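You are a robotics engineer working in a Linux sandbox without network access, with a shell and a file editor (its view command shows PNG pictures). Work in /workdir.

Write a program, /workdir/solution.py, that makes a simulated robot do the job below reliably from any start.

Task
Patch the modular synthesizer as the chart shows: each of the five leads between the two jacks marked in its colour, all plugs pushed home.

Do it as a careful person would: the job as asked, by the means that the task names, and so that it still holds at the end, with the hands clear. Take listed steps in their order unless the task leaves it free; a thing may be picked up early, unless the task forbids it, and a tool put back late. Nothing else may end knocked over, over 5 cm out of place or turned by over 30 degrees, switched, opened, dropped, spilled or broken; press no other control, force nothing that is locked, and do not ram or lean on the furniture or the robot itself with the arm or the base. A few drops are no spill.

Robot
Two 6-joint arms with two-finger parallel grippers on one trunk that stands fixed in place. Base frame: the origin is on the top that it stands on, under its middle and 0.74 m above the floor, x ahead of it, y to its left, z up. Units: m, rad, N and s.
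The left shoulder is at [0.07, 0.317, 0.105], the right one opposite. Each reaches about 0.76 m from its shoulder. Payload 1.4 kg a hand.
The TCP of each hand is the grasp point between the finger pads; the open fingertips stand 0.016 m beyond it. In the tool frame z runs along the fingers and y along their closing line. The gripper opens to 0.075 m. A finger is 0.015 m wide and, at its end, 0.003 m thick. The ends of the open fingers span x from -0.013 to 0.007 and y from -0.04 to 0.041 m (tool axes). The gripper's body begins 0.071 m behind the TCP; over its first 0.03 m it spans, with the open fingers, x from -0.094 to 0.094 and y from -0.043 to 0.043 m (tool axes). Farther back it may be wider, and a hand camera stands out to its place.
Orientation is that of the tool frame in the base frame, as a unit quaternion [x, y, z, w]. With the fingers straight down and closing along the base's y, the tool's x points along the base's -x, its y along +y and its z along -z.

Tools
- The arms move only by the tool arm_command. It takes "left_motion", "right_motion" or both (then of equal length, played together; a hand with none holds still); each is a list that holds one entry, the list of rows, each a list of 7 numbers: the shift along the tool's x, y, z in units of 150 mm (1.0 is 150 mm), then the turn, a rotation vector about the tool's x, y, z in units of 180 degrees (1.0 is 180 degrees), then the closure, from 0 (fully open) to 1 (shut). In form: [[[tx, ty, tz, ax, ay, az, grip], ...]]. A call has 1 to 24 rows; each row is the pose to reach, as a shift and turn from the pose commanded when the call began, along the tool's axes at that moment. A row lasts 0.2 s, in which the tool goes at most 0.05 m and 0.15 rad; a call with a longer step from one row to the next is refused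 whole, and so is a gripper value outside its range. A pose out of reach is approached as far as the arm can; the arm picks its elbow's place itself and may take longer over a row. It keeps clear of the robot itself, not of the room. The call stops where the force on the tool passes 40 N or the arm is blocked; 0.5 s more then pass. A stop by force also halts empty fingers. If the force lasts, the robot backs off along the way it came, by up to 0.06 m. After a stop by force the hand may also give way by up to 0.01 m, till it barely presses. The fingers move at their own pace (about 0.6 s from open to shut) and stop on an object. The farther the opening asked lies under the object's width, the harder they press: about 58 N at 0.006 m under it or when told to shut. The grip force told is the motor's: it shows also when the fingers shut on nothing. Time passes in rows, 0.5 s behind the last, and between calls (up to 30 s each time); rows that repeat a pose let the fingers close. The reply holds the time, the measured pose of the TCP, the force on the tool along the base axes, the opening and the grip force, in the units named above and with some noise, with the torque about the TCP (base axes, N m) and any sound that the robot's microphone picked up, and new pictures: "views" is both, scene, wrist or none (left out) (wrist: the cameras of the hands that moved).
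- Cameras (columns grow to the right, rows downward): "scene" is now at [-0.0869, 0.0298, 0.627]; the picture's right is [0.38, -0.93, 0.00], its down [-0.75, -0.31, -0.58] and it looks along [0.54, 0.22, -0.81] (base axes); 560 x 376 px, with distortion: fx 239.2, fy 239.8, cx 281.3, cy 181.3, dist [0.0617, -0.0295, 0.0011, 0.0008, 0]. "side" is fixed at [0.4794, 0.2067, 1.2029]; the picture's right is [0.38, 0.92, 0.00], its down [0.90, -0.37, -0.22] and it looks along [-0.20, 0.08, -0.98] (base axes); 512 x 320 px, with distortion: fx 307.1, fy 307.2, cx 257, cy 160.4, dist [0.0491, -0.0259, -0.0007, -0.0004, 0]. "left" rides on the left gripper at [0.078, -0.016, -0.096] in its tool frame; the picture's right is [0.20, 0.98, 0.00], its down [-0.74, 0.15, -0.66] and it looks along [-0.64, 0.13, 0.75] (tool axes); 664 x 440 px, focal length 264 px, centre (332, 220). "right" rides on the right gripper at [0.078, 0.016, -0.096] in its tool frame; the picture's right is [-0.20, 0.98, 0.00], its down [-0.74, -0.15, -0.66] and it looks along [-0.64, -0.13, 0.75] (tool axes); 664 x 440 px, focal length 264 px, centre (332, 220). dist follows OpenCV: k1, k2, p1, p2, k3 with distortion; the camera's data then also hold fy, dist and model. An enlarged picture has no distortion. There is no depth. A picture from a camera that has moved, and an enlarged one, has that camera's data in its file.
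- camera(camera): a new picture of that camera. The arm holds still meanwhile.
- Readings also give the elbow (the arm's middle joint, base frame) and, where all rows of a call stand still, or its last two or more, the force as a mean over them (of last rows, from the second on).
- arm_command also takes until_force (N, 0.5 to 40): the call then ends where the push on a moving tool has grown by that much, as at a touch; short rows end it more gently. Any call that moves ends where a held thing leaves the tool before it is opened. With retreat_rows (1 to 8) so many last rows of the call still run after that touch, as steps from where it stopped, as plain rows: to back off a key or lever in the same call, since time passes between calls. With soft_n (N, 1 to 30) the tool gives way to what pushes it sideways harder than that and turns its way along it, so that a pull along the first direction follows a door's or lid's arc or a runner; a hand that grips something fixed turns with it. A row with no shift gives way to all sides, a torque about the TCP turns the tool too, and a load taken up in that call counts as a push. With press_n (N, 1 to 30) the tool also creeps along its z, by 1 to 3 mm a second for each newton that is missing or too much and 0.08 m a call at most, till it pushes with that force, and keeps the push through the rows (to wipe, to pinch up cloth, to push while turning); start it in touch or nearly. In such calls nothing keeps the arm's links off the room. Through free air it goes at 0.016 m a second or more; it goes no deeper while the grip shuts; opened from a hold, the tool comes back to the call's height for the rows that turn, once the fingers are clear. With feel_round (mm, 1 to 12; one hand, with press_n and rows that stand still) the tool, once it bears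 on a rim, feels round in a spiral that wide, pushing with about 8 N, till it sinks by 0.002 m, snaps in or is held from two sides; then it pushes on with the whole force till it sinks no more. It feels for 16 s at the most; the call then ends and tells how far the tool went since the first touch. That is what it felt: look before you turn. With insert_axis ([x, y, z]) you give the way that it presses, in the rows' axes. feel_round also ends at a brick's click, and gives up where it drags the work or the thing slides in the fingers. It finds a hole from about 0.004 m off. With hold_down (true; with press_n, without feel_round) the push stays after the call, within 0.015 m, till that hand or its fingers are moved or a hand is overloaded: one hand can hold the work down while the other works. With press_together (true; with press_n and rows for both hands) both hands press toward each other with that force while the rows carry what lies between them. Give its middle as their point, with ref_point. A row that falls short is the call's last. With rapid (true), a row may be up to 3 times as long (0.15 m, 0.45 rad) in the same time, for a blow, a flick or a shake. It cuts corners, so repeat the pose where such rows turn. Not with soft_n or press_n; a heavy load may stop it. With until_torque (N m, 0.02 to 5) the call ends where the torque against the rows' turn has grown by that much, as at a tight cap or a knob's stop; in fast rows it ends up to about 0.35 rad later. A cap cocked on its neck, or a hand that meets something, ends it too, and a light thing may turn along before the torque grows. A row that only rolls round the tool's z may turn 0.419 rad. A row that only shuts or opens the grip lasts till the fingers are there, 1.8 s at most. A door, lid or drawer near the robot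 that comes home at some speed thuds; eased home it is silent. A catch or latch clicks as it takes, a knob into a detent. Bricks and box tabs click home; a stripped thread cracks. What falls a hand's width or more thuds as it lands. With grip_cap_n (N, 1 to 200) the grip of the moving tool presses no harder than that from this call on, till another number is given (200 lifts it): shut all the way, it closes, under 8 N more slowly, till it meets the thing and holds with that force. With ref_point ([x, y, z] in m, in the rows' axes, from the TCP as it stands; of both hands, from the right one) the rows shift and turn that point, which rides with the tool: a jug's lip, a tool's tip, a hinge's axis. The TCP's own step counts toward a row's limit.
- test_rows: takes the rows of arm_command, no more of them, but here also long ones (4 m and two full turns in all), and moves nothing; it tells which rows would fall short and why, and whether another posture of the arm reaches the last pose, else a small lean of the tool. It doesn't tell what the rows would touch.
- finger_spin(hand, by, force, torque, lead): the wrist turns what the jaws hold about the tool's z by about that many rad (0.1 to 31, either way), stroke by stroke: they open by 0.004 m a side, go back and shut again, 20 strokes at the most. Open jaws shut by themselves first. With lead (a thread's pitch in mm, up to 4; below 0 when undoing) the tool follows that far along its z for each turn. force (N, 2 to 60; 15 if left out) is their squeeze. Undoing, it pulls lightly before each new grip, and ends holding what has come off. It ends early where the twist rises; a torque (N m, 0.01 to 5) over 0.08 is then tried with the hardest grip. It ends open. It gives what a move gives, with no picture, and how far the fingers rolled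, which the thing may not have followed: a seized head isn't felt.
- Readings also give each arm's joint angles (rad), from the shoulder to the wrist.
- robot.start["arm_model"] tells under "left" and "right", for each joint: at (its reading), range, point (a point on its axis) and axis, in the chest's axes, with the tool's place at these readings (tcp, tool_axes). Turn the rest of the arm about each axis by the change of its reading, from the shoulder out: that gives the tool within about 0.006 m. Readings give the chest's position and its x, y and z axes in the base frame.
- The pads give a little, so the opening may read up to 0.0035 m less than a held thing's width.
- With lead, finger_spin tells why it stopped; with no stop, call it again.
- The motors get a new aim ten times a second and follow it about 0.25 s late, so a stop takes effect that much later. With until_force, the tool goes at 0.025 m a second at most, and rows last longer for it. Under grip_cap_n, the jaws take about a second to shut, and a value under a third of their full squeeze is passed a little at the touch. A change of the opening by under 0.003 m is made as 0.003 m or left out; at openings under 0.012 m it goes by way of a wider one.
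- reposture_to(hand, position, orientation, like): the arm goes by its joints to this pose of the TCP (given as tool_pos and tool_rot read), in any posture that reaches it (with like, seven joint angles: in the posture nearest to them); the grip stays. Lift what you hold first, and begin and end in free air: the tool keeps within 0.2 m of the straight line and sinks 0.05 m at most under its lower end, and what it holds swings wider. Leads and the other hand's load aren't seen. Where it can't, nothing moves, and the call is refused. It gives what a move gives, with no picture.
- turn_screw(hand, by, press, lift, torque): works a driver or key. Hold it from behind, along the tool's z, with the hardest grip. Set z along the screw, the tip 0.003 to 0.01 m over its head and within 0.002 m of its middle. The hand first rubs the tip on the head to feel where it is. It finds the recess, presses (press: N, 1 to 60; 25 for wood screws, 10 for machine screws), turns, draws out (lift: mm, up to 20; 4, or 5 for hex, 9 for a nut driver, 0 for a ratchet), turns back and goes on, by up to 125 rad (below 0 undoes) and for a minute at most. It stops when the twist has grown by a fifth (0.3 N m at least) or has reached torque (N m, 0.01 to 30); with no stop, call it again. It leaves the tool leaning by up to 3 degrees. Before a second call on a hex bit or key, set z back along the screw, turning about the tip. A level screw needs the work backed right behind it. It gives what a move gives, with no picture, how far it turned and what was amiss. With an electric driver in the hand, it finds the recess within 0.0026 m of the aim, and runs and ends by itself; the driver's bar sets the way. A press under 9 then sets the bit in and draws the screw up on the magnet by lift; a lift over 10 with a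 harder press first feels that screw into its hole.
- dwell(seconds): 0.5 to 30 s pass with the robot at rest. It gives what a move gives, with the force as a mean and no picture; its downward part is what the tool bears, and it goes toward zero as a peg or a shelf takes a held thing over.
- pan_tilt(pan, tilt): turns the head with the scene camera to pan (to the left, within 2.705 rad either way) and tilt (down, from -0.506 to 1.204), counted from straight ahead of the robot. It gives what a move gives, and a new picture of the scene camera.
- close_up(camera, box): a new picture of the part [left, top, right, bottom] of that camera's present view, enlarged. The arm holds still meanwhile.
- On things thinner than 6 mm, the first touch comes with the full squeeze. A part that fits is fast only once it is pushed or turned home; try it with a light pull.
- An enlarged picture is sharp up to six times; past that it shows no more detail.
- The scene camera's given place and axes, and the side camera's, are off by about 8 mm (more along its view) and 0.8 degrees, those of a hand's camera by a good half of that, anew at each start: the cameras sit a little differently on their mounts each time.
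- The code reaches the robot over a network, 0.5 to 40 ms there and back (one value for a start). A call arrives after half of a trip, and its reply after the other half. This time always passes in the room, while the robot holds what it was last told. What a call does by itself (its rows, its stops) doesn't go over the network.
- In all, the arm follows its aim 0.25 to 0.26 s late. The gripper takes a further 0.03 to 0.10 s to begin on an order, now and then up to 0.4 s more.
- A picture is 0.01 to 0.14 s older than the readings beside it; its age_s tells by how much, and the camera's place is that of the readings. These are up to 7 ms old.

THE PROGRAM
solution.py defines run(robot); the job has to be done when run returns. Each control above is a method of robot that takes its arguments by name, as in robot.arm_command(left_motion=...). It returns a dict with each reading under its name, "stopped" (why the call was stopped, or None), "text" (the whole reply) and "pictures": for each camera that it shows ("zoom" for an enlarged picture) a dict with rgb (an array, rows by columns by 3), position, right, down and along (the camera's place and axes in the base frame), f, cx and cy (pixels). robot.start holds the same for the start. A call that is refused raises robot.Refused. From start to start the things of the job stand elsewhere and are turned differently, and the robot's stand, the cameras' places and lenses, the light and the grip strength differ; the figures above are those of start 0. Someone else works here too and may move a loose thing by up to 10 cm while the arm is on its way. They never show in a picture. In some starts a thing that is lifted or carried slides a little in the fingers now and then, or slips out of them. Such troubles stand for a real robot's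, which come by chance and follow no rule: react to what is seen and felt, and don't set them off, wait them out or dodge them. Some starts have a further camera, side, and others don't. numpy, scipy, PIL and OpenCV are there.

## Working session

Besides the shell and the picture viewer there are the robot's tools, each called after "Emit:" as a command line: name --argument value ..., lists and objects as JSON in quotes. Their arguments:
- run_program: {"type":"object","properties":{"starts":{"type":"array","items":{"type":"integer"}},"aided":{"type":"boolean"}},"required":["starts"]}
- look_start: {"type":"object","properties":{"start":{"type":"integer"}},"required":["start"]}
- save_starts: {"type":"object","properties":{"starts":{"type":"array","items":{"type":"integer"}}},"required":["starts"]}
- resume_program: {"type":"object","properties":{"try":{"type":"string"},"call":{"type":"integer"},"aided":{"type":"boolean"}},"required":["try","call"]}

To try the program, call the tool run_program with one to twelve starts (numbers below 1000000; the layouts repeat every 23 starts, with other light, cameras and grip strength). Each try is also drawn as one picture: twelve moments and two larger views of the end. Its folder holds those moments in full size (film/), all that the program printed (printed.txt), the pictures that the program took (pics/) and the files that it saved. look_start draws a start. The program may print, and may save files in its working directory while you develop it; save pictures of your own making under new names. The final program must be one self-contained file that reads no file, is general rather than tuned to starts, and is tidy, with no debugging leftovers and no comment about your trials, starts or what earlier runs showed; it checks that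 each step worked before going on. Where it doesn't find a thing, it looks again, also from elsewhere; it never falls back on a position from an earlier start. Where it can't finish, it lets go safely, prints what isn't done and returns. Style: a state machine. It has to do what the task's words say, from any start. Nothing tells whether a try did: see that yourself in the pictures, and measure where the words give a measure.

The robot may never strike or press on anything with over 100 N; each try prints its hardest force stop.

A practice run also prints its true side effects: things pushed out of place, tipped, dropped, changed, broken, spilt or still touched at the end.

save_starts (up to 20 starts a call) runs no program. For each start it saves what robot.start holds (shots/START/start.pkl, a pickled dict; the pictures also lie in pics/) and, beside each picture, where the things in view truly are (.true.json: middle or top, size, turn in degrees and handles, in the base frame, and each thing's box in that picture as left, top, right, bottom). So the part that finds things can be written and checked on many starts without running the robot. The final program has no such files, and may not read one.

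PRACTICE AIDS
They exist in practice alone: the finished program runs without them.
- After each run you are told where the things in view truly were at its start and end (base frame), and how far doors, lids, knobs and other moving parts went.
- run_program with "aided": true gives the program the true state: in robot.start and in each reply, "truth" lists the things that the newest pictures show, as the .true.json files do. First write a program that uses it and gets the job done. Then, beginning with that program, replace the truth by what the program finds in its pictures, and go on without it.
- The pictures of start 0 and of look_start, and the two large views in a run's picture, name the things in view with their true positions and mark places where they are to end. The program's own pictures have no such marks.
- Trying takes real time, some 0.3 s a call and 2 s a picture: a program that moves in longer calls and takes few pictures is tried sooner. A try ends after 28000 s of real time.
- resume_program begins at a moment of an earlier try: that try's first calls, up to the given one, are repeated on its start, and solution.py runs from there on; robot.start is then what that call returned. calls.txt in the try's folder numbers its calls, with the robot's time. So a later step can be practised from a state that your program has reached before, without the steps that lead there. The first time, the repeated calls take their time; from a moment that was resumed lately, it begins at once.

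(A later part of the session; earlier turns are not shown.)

```bash
cd /workdir && cat src/h_job.py
```

```text
# ------------------------------------------------------------------ the job

ORDER = ["yellow", "purple", "green", "blue", "red"]
HOME_RISE, SNAG_LAG, STUCK_LAG, CLEAR_HEIGHT = 0.0017, 0.012, 0.013, 0.21
MOST_STEPS, MOST_HITCHES, MOST_SETBACKS = 1500, 12, 40
# The least opening that the fingers read when they have shut on a plug, and on a cord.
THINNEST_BARREL, THINNEST_CORD = 0.0100, 0.0006
# Places round the synthesizer to look at, in the panel's frame.
SPOTS = [(0.14, 0.34), (0.06, 0.23), (0.06, -0.23), (0.12, -0.40), (0.2, 0.48), (-0.1, 0.28), (-0.1, -0.28)]
# Ways out from under a cord: a move towards the camera's side (m), a lean that way and a turn (degrees).
SHEDS = [(0.10, 25, 0), (-0.10, -35, 0), (0.03, 10, 70), (0.03, 10, -70), (-0.06, -35, 50), (-0.06, -35, -50)]


def post(arm, direction, reach, height, tilt):
    """A pose with the hand stretched out from its arm's foot, tipped outwards by `tilt` degrees."""
    return Pose(arm.kin.base + reach * heading(direction) + UP * height, hand_rot(direction + np.pi, -np.radians(tilt)))


def plumb_line(arm, heights):
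    """The poses within reach at these heights over the arm's aim."""
    return [pose for pose in (arm.kin.eased(arm.aim.shifted(UP * height)) for height in heights) if pose]


class Job:
    """The state machine. Each state is a method that returns the next state, or None at the end."""

    def __init__(self, robot):
        self.robot, self.head = robot, Head(robot)
        self.left, self.right = Arm(robot, "left"), Arm(robot, "right")
        self.room = Room([self.left, self.right])
        self.rest = {self.left: post(self.left, 1.52, 0.36, 0.18, 17), self.right: post(self.right, -0.26, 0.22, 0.22, 20)}
        self.marked, self.whereabouts, self.home = {}, {}, set()
        self.hitches, self.tries, self.presses, self.setbacks, self.snags = Counter(), Counter(), Counter(), 0, 0
        self.clutter, self.eyes = np.zeros((0, 3)), []
        self.arm, self.to_insert, self.pinch_at = self.left, False, PINCH_AT
        self.colour = self.jack = self.plug = self.grip = self.held = self.cord = None
        self.panel = self.head_panel = self.stance = self.outwards = None
        self.depth, self.farther = 0.0, np.zeros(3)
        self.sighted, self.in_doubt, self.inspected = False, False, True

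    # -- helpers

    def attempt(self, step, most):
        """Count a try at a step for the present plug."""
        self.tries[step] += 1
        if self.tries[step] > most:
            raise Hitch(f"too many tries to {step}")

    def holding(self):
        thinnest = THINNEST_BARREL if self.pinch_at == PINCH_AT else THINNEST_CORD
        return self.arm.jaws == 0 and thinnest < self.arm.opening < 0.0165

    def seated_ends(self):
        return [jack for jack in self.marked[self.colour] if jack in self.room.seated]

    def cord_in_front(self):
        """Whether the cord has to lie on the camera's side; behind the fingers, one that runs sideways jams the swing."""
        return bool(self.seated_ends() or self.tries["jammed"])

    def proceed(self, arm, path):
        """Follow a path in stretches, the shortest among the cords; back off where something holds the hand back."""
        laden = self.held is not None and arm is self.arm
        path, k = [arm.aim] + path, 1
        while k < len(path):
            free = takewhile(lambda pose: not self.room.may_hook(arm, pose), path[k - 1:k + (3 if laden else 8)])
            end = k + max(len(list(free)) - 1, 1)
            arm.follow(path[k:end], step=0.045, turn=0.145)
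            if np.linalg.norm(arm.pose.p - arm.aim.p) > SNAG_LAG:
                arm.follow(path[max(k - 3, 0):end][::-1], step=0.045, turn=0.145)
                if np.linalg.norm(arm.pose.p - arm.aim.p) > SNAG_LAG:
                    arm.settle()
                raise Snag(arm)
            if laden:
                self.cord = self.cord.moved(arm.aim)
            k = end

    def travel(self, arm, goal):
        laden = self.held is not None and arm is self.arm
        path = goal and self.room.route(arm, goal, *((self.held, self.cord) if laden else ()))[0]
        if not path:
            raise Hitch("no way there")
        self.proceed(arm, path)
        if np.linalg.norm(arm.pose.p - goal.p) > 0.025:
            raise Hitch("the arm did not get there")

    def make_way(self, arm):
        """Take the other arm out of this one's way."""
        if arm is self.left and np.linalg.norm(self.right.aim.p - self.rest[self.right].p) > 0.03:
            self.travel(self.right, self.rest[self.right])
        if arm is self.right and (self.left.aim.p[1] < 0.25 or self.left.aim.p[2] < 0.15):
            self.travel(self.left, post(self.left, 0.3, 0.24, 0.27, 30))

    def go_to_rest(self):
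        for arm in (self.right, self.left):
            self.travel(arm, self.rest[arm])

    def touch_down(self, arm, distance):
        """Go along the fingers till their tips bear, about `distance` ahead."""
        ahead = arm.pose.R[:, 2]
        arm.shift(ahead * (distance + 0.004), step=0.008)
        for _ in range(4):
            if arm.lag(ahead) > 0.0045:
                break
            arm.shift(ahead * 0.003)
        preload = 0.0025 + (WORK_OPENING / 2 - BARREL_RADIUS) * abs(arm.pose.R[2, 1])
        arm.shift(ahead * (preload - arm.lag(ahead)))

    def lean_on(self, arm, push, lag, most):
        """Creep along `push` till the hand trails its command by `lag`; tells how far that was."""
        gone = 0.0
        while arm.lag(push) < lag and gone < most:
            step = float(np.clip(lag + 0.001 - arm.lag(push), 0.003, 0.007))
            arm.shift(push * step, step=0.005)
            gone += step
        return gone

    def swing(self, pivot, wanted):
        """Push the lightly held plug through its swing, as far as it goes with ease."""
        arm, beyond = self.left, 0.002
        arm.go(pivot.pose(0, beyond), step=0.008)
        if pivot.slant > 1.05:
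            beyond += self.lean_on(arm, pivot.push, 0.007, 0.02) - 0.003
        for shares in ((0.1, 0.2, 0.3), (0.4, 0.5), (0.6, 0.7), (0.8, 0.9), (1.0,)):
            if arm.lag(pivot.push) > STUCK_LAG:
                return
            arm.follow([pivot.pose(share, beyond) for share in shares], step=0.007, turn=0.06)
        for _ in range(3):
            self.held = plug_in_hand(self.colour, wanted + 0.1 * pivot.sign, pivot.pinch, pivot.length)
            self.measure_held()
            short = pivot.sign * (pitch_in_hand(self.held) - wanted)
            if short < 0.06 or arm.lag(pivot.push) > STUCK_LAG + 0.004 * (short < 0.3):
                return
            arm.shift(pivot.push * min(short * pivot.length, 0.012), step=0.005)

    def push(self, rest, sunk, force):
        """Push the held plug down its jack, `sunk` below the command `rest`; tells how far below that it is then."""
        return self.left.bear(rest, self.held.middle, -self.panel.R[:, 2], sunk, force)

    def measure_held(self):
        """See how the plug sits in the hand. `farther` corrects its distance from the camera, where a picture tells least."""
        arm = self.left
        if not self.holding():
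            raise Hitch("the plug has left the fingers")
        view = arm.look(arm.pose.out(self.held.point(0.040)), 3.6)
        view.pose = arm.mount
        held = held_plug(view, self.held.shifted(-self.farther))
        if held.score < 0.4:
            raise Hitch("no plug seen in the hand")
        self.held = held.shifted(self.farther)

    def measure_panel(self, reach=0.0):
        """Find the panel in the left hand's picture; `reach` is how far it may be from where it was seen last."""
        view, jacks = self.left.look(), self.room.free_jacks()
        guess = search_panel(view, self.panel, jacks, reach, 0.15) if reach else self.panel
        panel, seen = fit_panel(view, guess, jacks, 0.1 if reach else 0.02)
        if seen:
            self.panel = panel
        elif reach:
            raise Hitch("the jacks are not seen")
        return view

    def tip_over_jack(self):
        return self.panel.into(self.left.pose.out(self.held.tip)) - jack_place(self.jack)

    def has_entered(self):
        """Look whether the held plug's tip is down in its jack, and note it if so."""
        self.measure_panel()
        *aside, height = self.tip_over_jack()
        if height < -0.0055 and np.hypot(*aside) < 0.008:
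            self.room.seated[self.jack], self.depth = self.colour, -height
        return self.jack in self.room.seated

    def choose_grip(self, plugs, present=None):
        """Choose a plug, a hand and a grip, to put it in or else to move it; tells whether there is any."""
        best, detour = (np.inf,), 1.0 + self.tries["move the plug"]
        ways = [(self.left, 3.0 * self.cord_in_front(), PINCH_AT, 0.0)]
        ways += [(arm, None, at, detour + 1.2 * (at == CORD_AT)) for at in (PINCH_AT, CORD_AT) for arm in self.room.arms]
        for (arm, forwards, at, extra), plug in product(ways, plugs):
            cost = extra + 2 * (1 - plug.score) + 0.3 * (present is not None and (arm, at) != (self.arm, self.pinch_at))
            cost += 0.4 * self.tries[arm.side, at]
            effort, grip = best_grip(self.room, arm, plug.point(at), plug.axis, forwards,
                                     present if arm is self.arm else None, best[0] - cost)
            if grip:
                best = (cost + effort, plug, arm, forwards is not None, at, grip)
        if len(best) > 1:
            self.plug, self.arm, self.to_insert, self.pinch_at, self.grip = best[1:]
            self.whereabouts[self.colour] = self.plug.middle
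        return len(best) > 1

    def choose_cord(self, cords):
        """Choose a grip on one of these caught cords, another at each try, and the way to draw it; tells whether there is any."""
        panel, turn = self.room.panel, self.presses[self.jack] - 1
        for k in range(turn, turn + len(cords)):
            point, way, side = cords[k % len(cords)]
            _, self.grip = best_grip(self.room, self.left, panel.out(point), panel.R @ way, present=self.left.pose.R)
            if self.grip:
                self.outwards = panel.R @ unit((side + 0.3 * way) * [1, 1, 0] + 0.6 * UP)
                return True
        return False

    def views(self):
        """Pictures of the table, first of where the present lead is likely to be, each with the area that it shows."""
        room, likely = self.room, self.whereabouts.get(self.colour)
        right_side = room.panel.out([0.06, -0.33, -PANEL_Z])
        if likely is None or room.panel.into(likely)[1] < -CASE_Y:
            self.make_way(self.left)
            yield self.head.look(right_side, 0.26), right_side, 0.32
        spots = [room.panel.out([x, y, -PANEL_Z]) for x, y in SPOTS]
        if likely is not None:
            spots = [likely, likely] + sorted(spots, key=lambda spot: np.linalg.norm(spot - likely))
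        for spot in spots:
            arm = self.left if self.left.kin.radius(spot) < self.right.kin.radius(spot) + 0.1 else self.right
            self.make_way(arm)
            pose = lookout(room, arm, spot, self.eyes)
            if pose:
                self.travel(arm, pose)
                self.eyes.append(pose.out(arm.mount.p))
                yield arm.look(spot, 1.1), spot, 0.2
        self.go_to_rest()
        for centre, radius in ((room.panel.p, 0.2), (right_side, 0.3)):
            yield self.head.look(centre, radius), centre, radius + 0.05

    # -- states

    def survey(self):
        """Find the synthesizer and read the chart; if that fails, with the left arm elsewhere and in a wider view."""
        self.go_to_rest()
        for aside, radius in ((0.0, 0.26), (0.0, 0.36), (0.13, 0.3), (-0.13, 0.3)):
            view, guess = self.head.look([0.28, 0.26 + aside, 0.09], radius), Pose([0.21, 0.26 + aside, PANEL_Z], np.eye(3))
            panel, seen = fit_panel(view, search_panel(view, guess, JACKS, 0.13, 0.25), JACKS, 0.01)
            reading = read_chart(view, panel) if len(seen) >= 13 else None
            if reading:
                lift = UP * (PANEL_Z - panel.p[2])
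                self.head_panel, self.room.panel = panel, Pose(panel.p + lift, exp_rot(UP * bearing(panel.R[:, 0])))
                self.room.chart, self.marked = reading[0].shifted(lift), reading[1]
                return self.choose_lead
            self.travel(self.left, post(self.left, 1.75, 0.42, 0.14, 20))
        return self.finish

    def choose_lead(self):
        if not self.marked:
            return self.survey
        self.tries.clear()
        leads = [colour for colour in ORDER
                 if self.hitches[colour] < MOST_HITCHES and not self.home.issuperset(self.marked[colour])]
        if self.in_doubt or not leads and not self.inspected:
            return self.inspect
        if not leads:
            return self.finish
        self.colour, self.inspected = min(leads, key=lambda colour: self.hitches[colour] // 5), False
        self.jack = next((jack for jack in self.seated_ends() if jack not in self.home), None)
        return self.revisit if self.jack else self.search

    def search(self):
        self.attempt("find the plug", 6)
        for view, centre, half in self.views():
            if self.choose_grip(self.room.loose_plugs(view, self.colour, centre, half)[:2]):
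                self.clutter = self.room.clutter(view, self.colour)
                return self.approach
        self.hitches[self.colour] += 2
        raise Hitch("no plug found that can be taken")

    def approach(self):
        """Come down over the plug, looking again at each stage."""
        self.attempt("reach the plug", 10)
        arm = self.arm
        self.make_way(arm)
        arm.jaws = WORK_OPENING
        self.travel(arm, hover_pose(arm, self.grip))
        for zoom, half, within in ((1.5, 0.09, 0.13), (2.0, 0.04, 0.02)):
            before, place = self.grip, self.plug.middle
            plugs = self.room.loose_plugs(arm.look(place, zoom), self.colour, place, half, self.plug)
            found = self.choose_grip([plug for plug in plugs if np.linalg.norm(plug.middle - place) < within][:2], before.R)
            if not found or self.arm is not arm or turn_between(before.R, self.grip.R) > 0.6 \
                    or np.linalg.norm(before.p - self.grip.p) > 0.06:
                arm.go(hover_pose(arm, before))
                return self.approach if found else self.search
            arm.go(backed(self.grip, LOW))
        arm.go(arm.corrected(backed(self.grip, LOW)))
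        return self.take

    def take(self):
        arm, self.snags, self.farther = self.arm, 0, np.zeros(3)
        if afloat(self.room, self.plug.point(self.pinch_at)):
            arm.shift(LOW * arm.pose.R[:, 2], step=0.008)
        else:
            self.touch_down(arm, LOW)
        arm.set_jaws(0.0, hold=2, grip_cap_n=200)
        if not self.holding():
            self.tries[arm.side, self.pinch_at] += 1
            arm.set_jaws(WORK_OPENING)
< truncated lines 294-339 >
...m, held, self.cord, self.jack) for held in (ideal, self.held))
            if cost < least + 0.3 * max(swings, 1):
                return self.carry
        if swings > self.tries["jammed"] and pitch_in_hand(self.held) > 0.4:
            self.tries["jammed"] = swings
            return self.lay_down
        self.attempt("turn the plug", 5)
        pivot = best_pivot(room, arm, self.held, self.cord, wanted)
        if pivot is None:
            raise Hitch("no room to turn the plug")
        self.travel(arm, pivot.pose(0, -0.022))
        arm.set_jaws(0.0, grip_cap_n=2)
        self.swing(pivot, wanted)
        arm.set_jaws(0.0, hold=1, grip_cap_n=200)
        arm.shift(-pivot.push * (arm.lag(pivot.push) + 0.025), step=0.015)
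        self.held = plug_in_hand(self.colour, wanted + 0.1 * pivot.sign, pivot.pinch, pivot.length)
        self.measure_held()
        return self.turn_plug

    def carry(self):
        arm, room = self.left, self.room
        self.panel, height = room.panel, 0.06 if room.seated else 0.035
        self.travel(arm, arm.kin.eased(upright_pose(room.panel, self.held, self.stance, self.jack, height), 0.03))
        arm.go(entry_pose(arm, room.panel, self.held, self.stance, self.jack, 0.02)[0], step=0.015)
        return self.take_aim

    def take_aim(self):
        """Over the jack, see where the plug sits in the hand and where the panel lies under it."""
        self.attempt("meet the jack", 5)
        pitch = pitch_in_hand(self.held)
        self.measure_held()
        if abs(pitch_in_hand(self.held) - pitch) > 0.14:
            self.proceed(self.left, plumb_line(self.left, (0.02, 0.04)))
            return self.turn_plug
        self.measure_panel(0.025)
        return self.align

    def align(self):
        """Bring the tip just over the jack, by the hand's camera."""
        arm, arm.snapped = self.left, False
        for height in (0.012, 0.008) + (0.0055,) * 5:
            arm.go(arm.corrected(entry_pose(arm, self.panel, self.held, self.stance, self.jack, height)[0]))
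            touching = arm.lag(-UP) > 0.007
            if height < 0.006 or touching:
                self.measure_panel()
                miss = np.hypot(*self.tip_over_jack()[:2])
                if miss < 0.0008 or touching:
                    break
        return self.enter if miss < 0.0025 else self.back_off

    def enter(self):
        """Feed the tip into the jack, as far as it goes with a light push."""
        arm, down = self.left, -self.panel.R[:, 2]
        arm.go(arm.corrected(entry_pose(arm, self.panel, self.held, self.stance, self.jack, -ENTRY_DEPTH)[0]), step=0.003)
        rest = arm.aim.shifted(-down * arm.lag(down, self.held.middle))
        if self.tip_over_jack()[2] < -0.003:
            self.push(rest, self.push(rest, 0.002, ENTRY_FORCE), 1.0)
        else:
            arm.go(rest, step=0.004)
        if self.has_entered():
            return self.check
        height, eye = self.tip_over_jack()[2], self.panel.into(arm.pose.out(arm.mount.p))[2]
        if abs(height) < 0.0055:
            change = (self.held.tip - arm.mount.p) * height / (eye - height)
            self.held, self.farther = self.held.shifted(change), self.farther + change
        return self.feel

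    def feel(self):
        """Let the tip, which bears on the jack's rim, feel round for the hole."""
        arm = self.left
        with suppress(Hitch):
            arm.go(arm.aim, hold=2, press_n=ENTRY_FORCE, feel_round=4 + self.tries["meet the jack"],
                   insert_axis=[float(v) for v in -self.panel.R[:, 2] @ arm.aim.R])
        arm.settle()
        return self.check if self.has_entered() else self.back_off

    def back_off(self):
        """Lift the tip off the panel for a new try; if it does not come up, it is in the jack after all."""
        arm, start = self.left, self.left.pose
        arm.go(start.shifted(0.006 * self.panel.R[:, 2]), step=0.004)
        if arm.lag(UP) > 0.0045 and np.hypot(*self.tip_over_jack()[:2]) < 0.005:
            arm.go(start)
            self.room.seated[self.jack], self.depth = self.colour, 0.009
            return self.check
        arm.follow([start.shifted(0.012 * self.panel.R[:, 2]),
                    entry_pose(arm, self.panel, self.held, self.stance, self.jack, 0.02)[0]], step=0.008)
        return self.take_aim

    def revisit(self):
        """Come down over a plug that stands in its jack but is not home."""
        arm, room = self.left, self.room
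        self.arm, self.pinch_at, self.panel, self.depth, arm.snapped = arm, PINCH_AT, room.panel, ENTRY_DEPTH, False
        facings = arm.kin.outward(room.jack_point(self.jack)) + np.radians(np.arange(75, 286, 15))
        holds = press_holds(room, arm, room.panel, plug_in_hand(self.colour, 0.0), facings, self.jack)
        if not holds:
            raise Hitch("the jack is out of reach")
        _, hold, R = cheapest(holds)
        self.make_way(arm)
        arm.jaws = REGRIP_OPENING
        self.travel(arm, arm.kin.eased(upright_pose(room.panel, hold, R, self.jack, 0.06), 0.03))
        arm.go(entry_pose(arm, room.panel, hold, R, self.jack, 0.03)[0], step=0.015)
        self.measure_panel(0.025)
        arm.go(arm.corrected(entry_pose(arm, self.panel, hold, R, self.jack, 0.0)[0]), step=0.008)
        self.held = hold
        return self.check

    def check(self):
        """Open the fingers, so that the plug stands free in its jack, and see whether it is home."""
        arm = self.left
        arm.set_jaws(REGRIP_OPENING + 0.002)
        view = self.measure_panel()
        plug = standing_plug(view, self.colour, self.panel, self.jack)
        self.sighted = plug.score > 0.4
        if self.sighted:
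            self.depth = min(SHAFT_LENGTH - plug.rise, SHAFT_LENGTH)
        if arm.snapped and not (self.sighted and plug.rise > 2 * HOME_RISE) \
                or self.sighted and plug.rise < HOME_RISE and self.presses[self.jack] > 1:
            return self.withdraw
        if self.tries["press the plug home"] and self.depth > SHAFT_LENGTH - 0.008 \
                and self.choose_cord(caught_cords(view, self.panel, self.jack)):
            return self.free_cord
        return self.regrip

    def free_cord(self):
        """Draw out the cord that is caught under the standing plug's barrel and keeps it from going home."""
        arm, self.held = self.left, None
        self.hitches[self.colour] += 1
        self.proceed(arm, plumb_line(arm, (0.02, 0.04)))
        self.travel(arm, hover_pose(arm, self.grip))
        self.panel = self.room.panel
        self.measure_panel(0.025)
        low = backed(self.panel * self.room.panel.inverse() * self.grip, LOW)
        arm.go(arm.corrected(low), step=0.015)
        arm.go(arm.corrected(low))
        self.touch_down(arm, LOW)
        arm.set_jaws(0.0, hold=2)
        if arm.opening > THINNEST_CORD:
            rest, drawn = arm.pose.shifted(0.002 * UP), 0.0
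            for force in np.arange(2.0, CORD_FORCE + 1, 2.0):
                drawn = max(arm.bear(rest, PINCH, self.outwards, drawn, force), 0.0)
                if drawn > 0.015:
                    break
            arm.go(Pose(arm.pose.p + 0.006 * UP, rest.R), step=0.008, turn=0.06)
        arm.set_jaws(REGRIP_OPENING)
        return self.lift_clear

    def regrip(self):
        """Take the standing plug anew, so that the fingers do not jam it in the jack."""
        arm, room = self.left, self.room
        self.attempt("press the plug home", 5)
        facings = bearing(arm.pose.R[:, 0]) + np.radians(np.arange(-24, 25, 8))
        holds = [(cost + turn_between(R, arm.pose.R), hold, R)
                 for cost, hold, R in press_holds(room, arm, self.panel, self.held, facings, self.jack)]
        if not holds:
            raise Hitch("no room to press the plug")
        holds.sort(key=lambda option: option[0])
        for _, hold, R in holds[:12] + holds[:1]:
            if arm.reaches([pressing_pose(arm, self.panel, hold, R, self.jack, SHAFT_LENGTH, FULL_FORCE)]):
                break
        self.held = hold
        target = upright_pose(self.panel, hold, R, self.jack, -self.depth)
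        arm.go(arm.corrected(target), step=0.006, turn=0.06)
        arm.go(arm.corrected(target))
        arm.set_jaws(0.0, hold=2)
        if self.holding():
            return self.press
        if self.depth == SHAFT_LENGTH and not self.sighted:
            del room.seated[self.jack]
            raise Hitch("the plug has left the jack")
        self.depth = SHAFT_LENGTH
        return self.check

    def press(self):
        """Push straight down the jack, harder and harder, till the plug snaps home."""
        arm, arm.snapped = self.left, False
        rest, sunk, force = arm.aim, 0.0, ENTRY_FORCE
        self.presses[self.jack] += 1
        with suppress(Hitch):
            for _ in range(14):
                before, done = sunk, arm.snapped
                sunk = self.push(rest, sunk + 0.002, force)
                spare = MOST_FORCE - max(force, arm.force)
                if done or spare < 1.5 and sunk - before < 0.001 or self.depth + sunk > SHAFT_LENGTH + 0.008:
                    break
                force = max(force, 18.0) if arm.snapped else force + min(5.0 * (sunk - before < 0.003), spare)
            sunk = self.push(rest, sunk, 2.0)
        self.depth = min(self.depth + sunk, SHAFT_LENGTH)
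        return self.check

    def withdraw(self):
        """Note the plug as home, and where the panel lies as the left arm reckons it."""
        room, level = self.room, least_rot(self.panel.R[:, 2], UP)
        place = self.left.pose.p + level @ (self.panel.p - self.left.pose.p)
        shift, turn = (place - room.panel.p) * [1, 1, 0], bearing(room.panel.R.T @ self.panel.R[:, 0])
        share = 1.0 if abs(turn) > 0.04 or np.linalg.norm(shift) > 0.012 else 1.8 / (1 + len(room.seated))
        panel = Pose(room.panel.p + share * shift, exp_rot(UP * share * turn) @ room.panel.R)
        room.panel, room.chart = panel, room.chart if self.home else panel * room.panel.inverse() * room.chart
        self.home.add(self.jack)
        self.held, self.setbacks, self.eyes = None, 0, []
        side = np.sign(room.panel.into(self.whereabouts.get(self.colour, room.panel.p))[1])
        self.whereabouts[self.colour] = room.panel.out([0.07, side * (CASE_Y + 0.07), -PANEL_Z])
        return self.lift_clear

    def lift_clear(self):
        """Raise the empty hand over the cords."""
        self.proceed(self.arm, plumb_line(self.arm, np.arange(0.02, CLEAR_HEIGHT + 0.01 - self.arm.aim.p[2], 0.02)))
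        return self.choose_lead

    def shed(self):
        """Slip the hand out from under a cord that lies over it: sink, tip and move aside."""
        arm = self.arm
        ahead, lean, turn = SHEDS[self.snags % len(SHEDS)]
        self.snags += 1
        start, facing = arm.kin.eased(arm.aim, 0.0) or arm.pose, bearing(arm.aim.R[:, 0])
        for share in (1.0, 0.7, 0.4):
            place = (start.p + share * ahead * heading(facing)) * [1, 1, 0] + 0.145 * UP
            goal = arm.kin.eased(Pose(place, hand_rot(facing + share * np.radians(turn), share * np.radians(lean))))
            if goal and self.room.clearance(arm, goal, arm.jaws) > 0.005:
                self.proceed(arm, arm.kin.sweep([start, goal]))
                break
        return self.lift_clear

    def recover(self):
        """After a hitch: lay a held plug on the table or, failing that, on what is below it; open the fingers."""
        arm = self.arm
        if self.held is not None and self.holding() and self.jack not in self.room.seated:
            self.tries["recover"] += 1
            if self.tries["recover"] == 1:
                self.tries["move the plug"] = 0
                arm.set_jaws(0.0, grip_cap_n=200)
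                self.proceed(arm, plumb_line(arm, (0.015, 0.03)))
                return self.lay_down
            if self.tries["recover"] == 2:
                self.proceed(arm, list(takewhile(lambda pose: self.room.clearance(arm, pose, 0.014, self.held) > 0.002,
                                                 plumb_line(arm, -np.arange(0.01, 0.3, 0.01)))))
        if self.held is not None:
            self.whereabouts[self.colour], self.held = arm.pose.p * [1, 1, 0], None
        arm.set_jaws(WORK_OPENING, grip_cap_n=200)
        return self.lift_clear

    def inspect(self):
        """With the arms out of the way, see whether the synthesizer has moved and how the plugs sit."""
        room = self.room
        self.go_to_rest()
        self.in_doubt, self.inspected = False, True
        view = self.head.look(room.panel.p + 0.02 * UP, 0.18)
        panel, rings = fit_panel(view, search_panel(view, self.head_panel, room.free_jacks(), 0.1, 0.2), JACKS, 0.01)
        if len(rings.keys() & room.free_jacks()) < 0.6 * len(room.free_jacks()):
            return self.choose_lead
        shift, turn = (panel.p - self.head_panel.p) * [1, 1, 0], bearing(self.head_panel.R.T @ panel.R[:, 0])
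        if np.linalg.norm(shift) > 0.007 or abs(turn) > 0.04:
            self.head_panel, room.panel = panel, Pose(room.panel.p + shift, exp_rot(UP * turn) @ room.panel.R)
        for colour, jack in ((colour, jack) for colour in ORDER for jack in self.marked[colour]):
            plug, bare = standing_plug(view, colour, panel, jack), rings.get(jack, 0) > 0.85
            if bare and plug.score < 0.4:
                room.seated.pop(jack, None)
                self.home.discard(jack)
            elif plug.score > 0.6 and not bare:
                room.seated[jack] = colour
                if plug.rise > 2 * HOME_RISE:
                    self.home.discard(jack)
        return self.choose_lead

    def finish(self):
        self.go_to_rest()
        return None

    def after(self, trouble):
        """The state that follows a hitch."""
        self.setbacks, self.in_doubt = self.setbacks + 1, bool(self.marked)
        if self.setbacks > MOST_SETBACKS and self.held is None:
            return None
        if isinstance(trouble, Snag) and self.held is None:
            self.arm = trouble.args[0]
            if self.room.seated and self.arm is self.left:
                return self.shed
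        self.hitches[self.colour] += 1
        return self.recover

    def report(self):
        if not self.marked:
            print("Not done: the synthesizer or its chart was not found, so no lead is patched.")
        for colour, jacks in self.marked.items():
            missing = sum(jack not in self.home for jack in jacks)
            if missing:
                print(f"Not done: {missing} of the {colour} lead's two plugs not home.")


def run(robot):
    job = Job(robot)
    state, steps = job.survey, 0
    while state is not None:
        steps += 1
        if steps == MOST_STEPS:
            job.hitches.update(dict.fromkeys(ORDER, MOST_HITCHES))
        try:
            state = state()
        except (Hitch, robot.Refused) as trouble:
            state = job.after(trouble)
    job.report()
```

```bash
cd /workdir && sed -n 290,342p src/h_job.py; cat src/g_plan.py
```

```text
        arm.set_jaws(0.0, hold=2, grip_cap_n=200)
        if not self.holding():
            self.tries[arm.side, self.pinch_at] += 1
            arm.set_jaws(WORK_OPENING)
            arm.follow([backed(self.grip, LOW), hover_pose(arm, self.grip)])
            return self.approach
        self.held = plug_in_hand(self.colour, pitch_in_hand(self.plug.moved(self.grip.inverse())), PINCH, self.pinch_at)
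        seated = self.seated_ends()
        end = self.room.jack_point(seated[0], PLUG_LENGTH - SHAFT_LENGTH) if seated else self.plug.point(0.15)
        self.cord = Cord(arm.kin, arm.aim, end, bool(seated), wrap(bearing(-self.plug.axis) - bearing(end - arm.aim.p)))
        self.proceed(arm, [backed(self.grip, LOW), hover_pose(arm, self.grip)])
        if not self.holding():
            raise Hitch("the plug has left the fingers")
        return self.choose_jack if self.to_insert else self.lay_down

    def lay_down(self):
        """Put the held plug on the table, where the left hand can take it afresh."""
        self.attempt("move the plug", 4)
        arm = self.arm
        drop = best_drop(self.room, arm, self.held, self.cord, self.clutter, self.cord_in_front())
        if drop is None:
            raise Hitch("no place to lay the plug")
        plug = self.held.moved(drop)
        self.travel(arm, hover_pose(arm, drop))
        self.whereabouts[self.colour] = plug.middle
        arm.follow([backed(drop, LOW), drop], step=0.012)
        arm.set_jaws(WORK_OPENING)
        self.held = None
        arm.follow([backed(drop, LOW), hover_pose(arm, drop)])
        if self.in_doubt:
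            return self.lift_clear
        self.make_way(self.left)
        plug = Plug(self.colour, plug.middle * [1, 1, 0] + UP * BARREL_RADIUS, heading(bearing(plug.axis)), 1.0)
        return self.approach if self.choose_grip([plug]) else self.search

    def choose_jack(self):
        """The first plug of a lead goes where it leaves the second one near the case, with cord to spare."""
        side = np.sign(self.room.panel.into(self.plug.middle)[1])
        free = [jack for jack in self.marked[self.colour] if jack not in self.room.seated]
        self.jack = min(free, key=lambda jack: abs(CASE_Y - side * jack_place(jack)[1] - 0.11))
        self.measure_held()
        return self.turn_plug

    def turn_plug(self):
        """Swing the plug in the fingers, against a side of the case, till it points along them."""
        arm, room, swings = self.left, self.room, self.tries["turn the plug"]
        wanted = np.radians(np.interp(arm.kin.radius(room.jack_point(self.jack)), [0.10, 0.15], [-2, 7]))
        if -0.25 < pitch_in_hand(self.held) < 0.5:
            ideal = plug_in_hand(self.colour, wanted, pinch_on(self.held), np.linalg.norm(self.held.tip - pinch_on(self.held)))
            (least, _), (cost, self.stance) = (best_stance(room, arm, held, self.cord, self.jack) for held in (ideal, self.held))
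            if cost < least + 0.3 * max(swings, 1):
                return self.carry
        if swings > self.tries["jammed"] and pitch_in_hand(self.held) > 0.4:


# ------------------------------------------------------------------ choosing grips and places

WORK_OPENING, REGRIP_OPENING, HOVER, LOW = 0.033, 0.024, 0.065, 0.022
MOST_PITCH, LAST_SLANT = np.radians([104, 14])
ENTRY_DEPTH, ENTRY_FORCE, FULL_FORCE, MOST_FORCE, CORD_FORCE = 0.012, 9.0, 30.0, 37.0, 12.0


def cheapest(options):
    return min(options, key=lambda option: option[0])


def backed(pose, distance):
    """The pose drawn back along the fingers."""
    return pose.shifted(-distance * pose.R[:, 2])


def afloat(room, point):
    """Whether a point of a lead is so high that the fingers need not go down to what is under it."""
    return point[2] - room.level_at(point) > 0.022


def grip_pose(room, point, R):
    """The tool pose that has a point of a lead between the pads, the fingertips down on the surface if it lies low."""
    pose = Pose(point - R @ PINCH, R)
    if afloat(room, point):
        return backed(pose, -0.002)
    corners = pose.out([(x, y, FINGERTIP) for x in (-0.011, 0.005) for y in (-0.008, 0.008)])
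    sunk = max(room.level_at(point), point[2] - 0.011) - corners[:, 2].min()
    return backed(pose, sunk / max(-R[2, 2], 0.5))


def hover_pose(arm, grip):
    """From where a grip is approached: back along the fingers, tipped as far as the reach demands."""
    return arm.kin.eased(backed(grip, HOVER)) or backed(grip, LOW)


def grip_room(room, arm, grip):
    """The least gap on the way down to a grip."""
    if arm.kin.slack(grip) < 0.04 or arm.kin.slack(backed(grip, LOW)) < 0.02:
        return -1.0
    gap = room.clearance(arm, grip, WORK_OPENING, touching=True)
    if gap < 0:
        return gap
    return min(gap, *(room.clearance(arm, pose, opening, touching=True) for pose, opening in
                      ((grip, 0.004), (backed(grip, LOW), WORK_OPENING), (hover_pose(arm, grip), WORK_OPENING))))


GRIP_ROTS = np.array([exp_rot(heading(facing) * roll) @ hand_rot(facing, lean)
                      for facing in np.radians(np.arange(0, 360, 8)) for lean in np.radians(np.arange(-40, 31, 8))
                      for roll in np.radians(np.arange(-32, 33, 8))])


def best_grip(room, arm, point, axis, forwards=None, present=None, limit=np.inf):
    """The cost and tool pose of the best grip at a point of a plug's axis, if there is one that costs less than `limit`.

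    With `forwards`, it is one from which the plug can be swung along the fingers, and that is the cost of having
    its tip on the camera's side. The grip stays near `present`.
    """
    rots = exp_rot(UP * bearing(axis)) @ GRIP_ROTS
    x, y, z = (axis @ rots).T
    skew, pitch, roll = np.abs(np.arcsin(np.clip(y, -1, 1))), np.arctan2(x, z), np.abs(np.arcsin(rots[:, 2, 1]))
    costs = 1.0 * skew + 2.5 * skew ** 2 + (0.4 if afloat(room, point) else 1.0) * (1.2 * roll + 2 * roll ** 2) \
        + 0.3 * np.abs(np.arcsin(rots[:, 2, 0])) + np.where(skew > 0.55, np.inf, 0)
    if forwards is not None:
        costs += 0.6 * np.maximum(np.abs(pitch) - 1.25, 0) + 0.2 * (pitch < -0.2) + forwards * (pitch > 0.4) \
            + np.where(np.abs(pitch) > MOST_PITCH, np.inf, 0)
    if present is not None:
        costs += 0.3 * np.arccos(np.clip((np.sum(rots * present, axis=(1, 2)) - 1) / 2, -1, 1))
    best = (limit, None)
    for k in np.argsort(costs):
        if costs[k] >= best[0]:
            break
        grip = grip_pose(room, point, rots[k])
        gap = grip_room(room, arm, grip)
        if gap > 0:
            cost = costs[k] + 40 * max(0.012 - gap, 0) + 2 * max(0.12 - arm.kin.slack(backed(grip, LOW)), 0)
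            best = cheapest([best, (cost, grip)])
    return best


def best_drop(room, arm, held, cord, clutter, outwards):
    """The tool pose that lays a held plug on the table, at a free place that the left hand reaches with ease.

    With `outwards`, the plug points away from that arm, whose hand can then take it with the cord on the camera's side.
    """
    left, now = room.arms[0], held.moved(arm.pose)
    places, rots = [], []
    for x in np.arange(-0.06, 0.13, 0.02):
        for y in np.outer([-1, 1], CASE_Y + np.arange(0.06, 0.19, 0.02)).ravel():
            place = room.panel.out([x, y, -PANEL_Z])
            cost = 1.5 * np.linalg.norm(place - now.middle) + 2 * (abs(y) - CASE_Y) \
                + 8 * max(abs(left.kin.radius(place) - 0.31) - 0.05, 0)
            cost += 20 * cord.fixed * max(np.linalg.norm(place - cord.end) - 0.7 * CORD_LENGTH, 0)
            if len(clutter):
                cost += 20 * max(0.055 - np.linalg.norm(clutter - place, axis=1).min(), 0)
            places.append((cost, place))
    for facing in bearing(arm.pose.R[:, 0]) + np.radians(np.arange(0, 360, 15)):
        for lean in np.radians(np.arange(-40, 31, 10)):
            R = hand_rot(facing, lean)
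            rots.append((0.35 * turn_between(R, arm.pose.R) + 1.5 * abs((R @ held.axis)[2]), R))
    costs = np.add.outer([cost for cost, _ in places], [cost for cost, _ in rots])
    pointing = np.array([bearing(R @ held.axis) for _, R in rots])
    for row, (_, place) in zip(costs, places):
        row += 0.6 * cord.fixed * np.abs(wrap(pointing - bearing(place - cord.end))) \
            + 3 * outwards * np.maximum(np.abs(wrap(pointing - left.kin.outward(place))) - 1.5, 0)
    best = (np.inf, None)
    for i, j in zip(*np.unravel_index(np.argsort(costs, axis=None)[:6000], costs.shape)):
        if costs[i, j] >= best[0]:
            break
        R = rots[j][1]
        drop = Pose(places[i][1] - R @ held.middle, R)
        lowest = min(drop.out([held.tip, held.point(PLUG_LENGTH)])[:, 2].min() - 0.003, -BARREL_RADIUS,
                     drop.out([(x, 0, FINGERTIP) for x in (-0.011, 0.005)])[:, 2].min())
        drop = drop.shifted(-UP * lowest)
        gap = grip_room(room, arm, drop)
        if gap > 0.003:
            ends = drop.out([held.tip, held.point(PLUG_LENGTH + 0.02)])
            cost = costs[i, j] + 30 * max(0.012 - gap, 0) + 30 * max(0.025 - room.case_distance(ends).min(), 0) \
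                + 20 * cord.moved(drop).strain(held)
            best = cheapest([best, (cost, drop)])
    return best[1]


def lookout(room, arm, spot, earlier):
    """A pose with a clear view of the table round a spot, from elsewhere than the `earlier` eyes."""
    around = spot * [1, 1, 0] + grid(*[np.linspace(-0.08, 0.08, 7)] * 2).reshape(-1, 3)
    around = around[room.case_distance(around) > 0.005]
    sight, options = arm.mount.R @ unit([0, -0.2, 1]), []
    for facing, lean, distance in product(np.radians(np.arange(0, 360, 15)), np.radians(np.arange(-36, 37, 12)), (0.26, 0.33)):
        R = hand_rot(facing, lean)
        eye = spot - distance * R @ sight
        pose = Pose(eye - R @ arm.mount.p, R)
        cost = 2 * (1 + (R @ sight)[2]) + distance + 0.5 * np.linalg.norm(pose.p - arm.aim.p) \
            + 0.1 * abs(arm.kin.facing(pose) - arm.kin.facing(arm.aim)) + 5 * max(0.12 - pose.p[2], 0) \
            + sum(8 * max(0.12 - np.linalg.norm(eye - other), 0) for other in earlier)
        options.append((cost + 3 * (1 - room.in_sight(eye, around, 0).sum() / max(len(around), 1)), pose))
    for _, pose in sorted(options, key=lambda option: option[0]):
        if arm.kin.slack(pose) > 0.1 and room.clearance(arm, pose, arm.jaws) > 0.025 \
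                and room.cord_distance(hand_spheres(arm, pose, arm.jaws)[0]).min() > 0.01:
            return pose
    return None


class Pivot:
    """A swing of a lightly held plug about its tip, which bears on a side of the case, till it is nearly upright.

    The hand pushes along `push`. Slants of the plug and leans of the fingers are counted towards it.
    """

    def __init__(self, held, wanted, spot, push, first_lean):
        self.pinch, self.push = pinch_on(held), push
        self.length = np.linalg.norm(held.tip - self.pinch)
        self.spot = spot + UP * np.clip(0.082 - self.length, 0.031, 0.042)
        self.sign = np.sign(pitch_in_hand(held) - wanted)
        self.leans = first_lean, LAST_SLANT - self.sign * wanted
        self.slant = self.sign * pitch_in_hand(held) + first_lean

    def pose(self, share, beyond=0.0):
        """The tool pose after a share of the swing, pushed on by `beyond`."""
        slant = np.interp(share, [0, 0.8], [max(self.slant, LAST_SLANT), LAST_SLANT])
        R = hand_rot(bearing(self.sign * self.push), self.sign * np.interp(share, [0.4, 1], self.leans))
        pinch = self.spot + self.length * (UP * np.cos(slant) - self.push * np.sin(slant))
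        return Pose(pinch + beyond * self.push - R @ self.pinch, R)


def best_pivot(room, arm, held, cord, wanted):
    """The best way to swing a held plug to the pitch `wanted`; None if there is no room for it."""
    faces = [([x, side * (CASE_Y + 0.003)], [0, -side], 2 * abs(x - 0.04)) for side in (-1, 1) for x in np.arange(-0.04, 0.11, 0.02)]
    faces += [([CASE_X[0] - 0.003, y], [1, 0], 0.2) for y in np.outer([-1, 1], [0.10, 0.12, 0.14]).ravel()]
    options = []
    for (place, inwards, cost), skew, lean in product(faces, np.radians(np.arange(-36, 37, 9)), np.radians(np.arange(-30, 21, 10))):
        pivot = Pivot(held, wanted, room.panel.out([*place, -PANEL_Z]), exp_rot(UP * skew) @ room.panel.R @ [*inwards, 0], lean)
        start = pivot.pose(0, -0.022)
        trailing = cord.moved(start)
        if LAST_SLANT < pivot.slant < 1.5 and trailing.strain(held) < 0.025:
            cost += 1.2 * max(pivot.slant - 0.95, 0) + 0.5 * abs(lean - pivot.leans[1]) + 0.5 * abs(skew) + skew ** 2 \
                + 2 * np.linalg.norm(start.p - arm.pose.p) + 25 * trailing.strain(held) + 0.15 * max(abs(trailing.winding) - np.pi, 0)
            options.append((cost, pivot))
    best = (np.inf, None)
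    for cost, pivot in sorted(options, key=lambda option: option[0]):
        if cost >= best[0]:
            break
        slack = min(arm.kin.slack(pivot.pose(*at)) for at in ((0, -0.022), (0, 0.015), (1, 0.02), (1, -0.03)))
        if slack > 0.03:
            gap = min(room.clearance(arm, pivot.pose(*at), 0.014) + extra
                      for *at, extra in ((0, -0.022, 0), (0, 0, 0), (0.4, 0, 0.004), (1, 0, 0.008)))
            if gap > 0:
                best = cheapest([best, (cost + 60 * max(0.014 - gap, 0) + 3 * max(0.1 - slack, 0), pivot)])
    return best[1]


def upright_pose(panel, held, R, jack, height):
    """The tool pose nearest to `R` that holds the plug square to the panel, its tip at a height over a jack."""
    R = least_rot(R @ held.axis, -panel.R[:, 2]) @ R
    return Pose(panel.out(jack_place(jack) + UP * height) - R @ held.tip, R)


def entry_pose(arm, panel, held, R, jack, height):
    """The upright pose, tipped about the plug's tip as little as the reach demands, and by what angle."""
    pose = upright_pose(panel, held, R, jack, height)
    tip, hinge = pose.out(held.tip), np.cross(heading(arm.kin.outward(pose.out(arm.kin.wrist))), UP)
    for angle in np.radians(sorted(np.arange(-7, 36), key=abs)):
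        R = exp_rot(hinge * angle) @ pose.R
        if arm.kin.slack(Pose(tip - R @ held.tip, R)) > 0.02:
            return Pose(tip - R @ held.tip, R), abs(angle)
    return pose, np.inf


def pressing_pose(arm, panel, held, R, jack, depth, force):
    """The command that pushes the held plug straight down a jack, in which it is `depth` deep."""
    return arm.kin.loaded(upright_pose(panel, held, R, jack, -depth), held.middle, -force * panel.R[:, 2])


def press_holds(room, arm, panel, held, facings, jack):
    """Ways to hold a plug that stands in a jack for pressing it home, as (cost, plug in the hand, orientation)."""
    holds = []
    for facing, pitch in product(facings, np.radians(np.arange(-24, 25, 6))):
        hold = plug_in_hand(held.colour, pitch, pinch_on(held), PINCH_AT + 0.003)
        pose = upright_pose(panel, hold, hand_rot(facing, -pitch), jack, -SHAFT_LENGTH)
        gap = room.clearance(arm, pose, REGRIP_OPENING, ignore=jack)
        if gap > 0:
            slack = arm.kin.slack(pressing_pose(arm, panel, hold, pose.R, jack, SHAFT_LENGTH, FULL_FORCE))
            holds.append((0.8 * abs(pitch) + 60 * max(0.01 - gap, 0) + 6 * max(0.15 - slack, 0), hold, pose.R))
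    return holds


def best_stance(room, arm, held, cord, jack):
    """The cost and orientation of the hand's best stance for putting the held plug into a jack."""
    options = []
    for facing in arm.kin.outward(room.jack_point(jack)) + np.radians(np.arange(75, 286, 7)):
        R = hand_rot(facing, -pitch_in_hand(held))
        (above, tipped), (entered, bent) = (entry_pose(arm, room.panel, held, R, jack, h) for h in (0.004, -ENTRY_DEPTH))
        gap = min(room.clearance(arm, pose, REGRIP_OPENING) for pose in (above, entered))
        if gap > 0 and max(tipped, bent) < 0.22:
            slack = arm.kin.slack(arm.kin.loaded(entered, held.middle, -ENTRY_FORCE * UP))
            cost = 60 * max(0.012 - gap, 0) + 4 * max(0.12 - slack, 0) + 3 * tipped + 8 * bent
            trailing = cord.moved(above)
            options.append((cost + 0.15 * abs(trailing.winding) + 25 * trailing.strain(held), facing, R))
    best = (np.inf, None)
    for cost, facing, R in sorted(options, key=lambda option: option[0])[:10]:
        holds = press_holds(room, arm, room.panel, held, [facing], jack)
        if holds:
            best = cheapest([best, (cost + cheapest(holds)[0], R)])
    return best
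```

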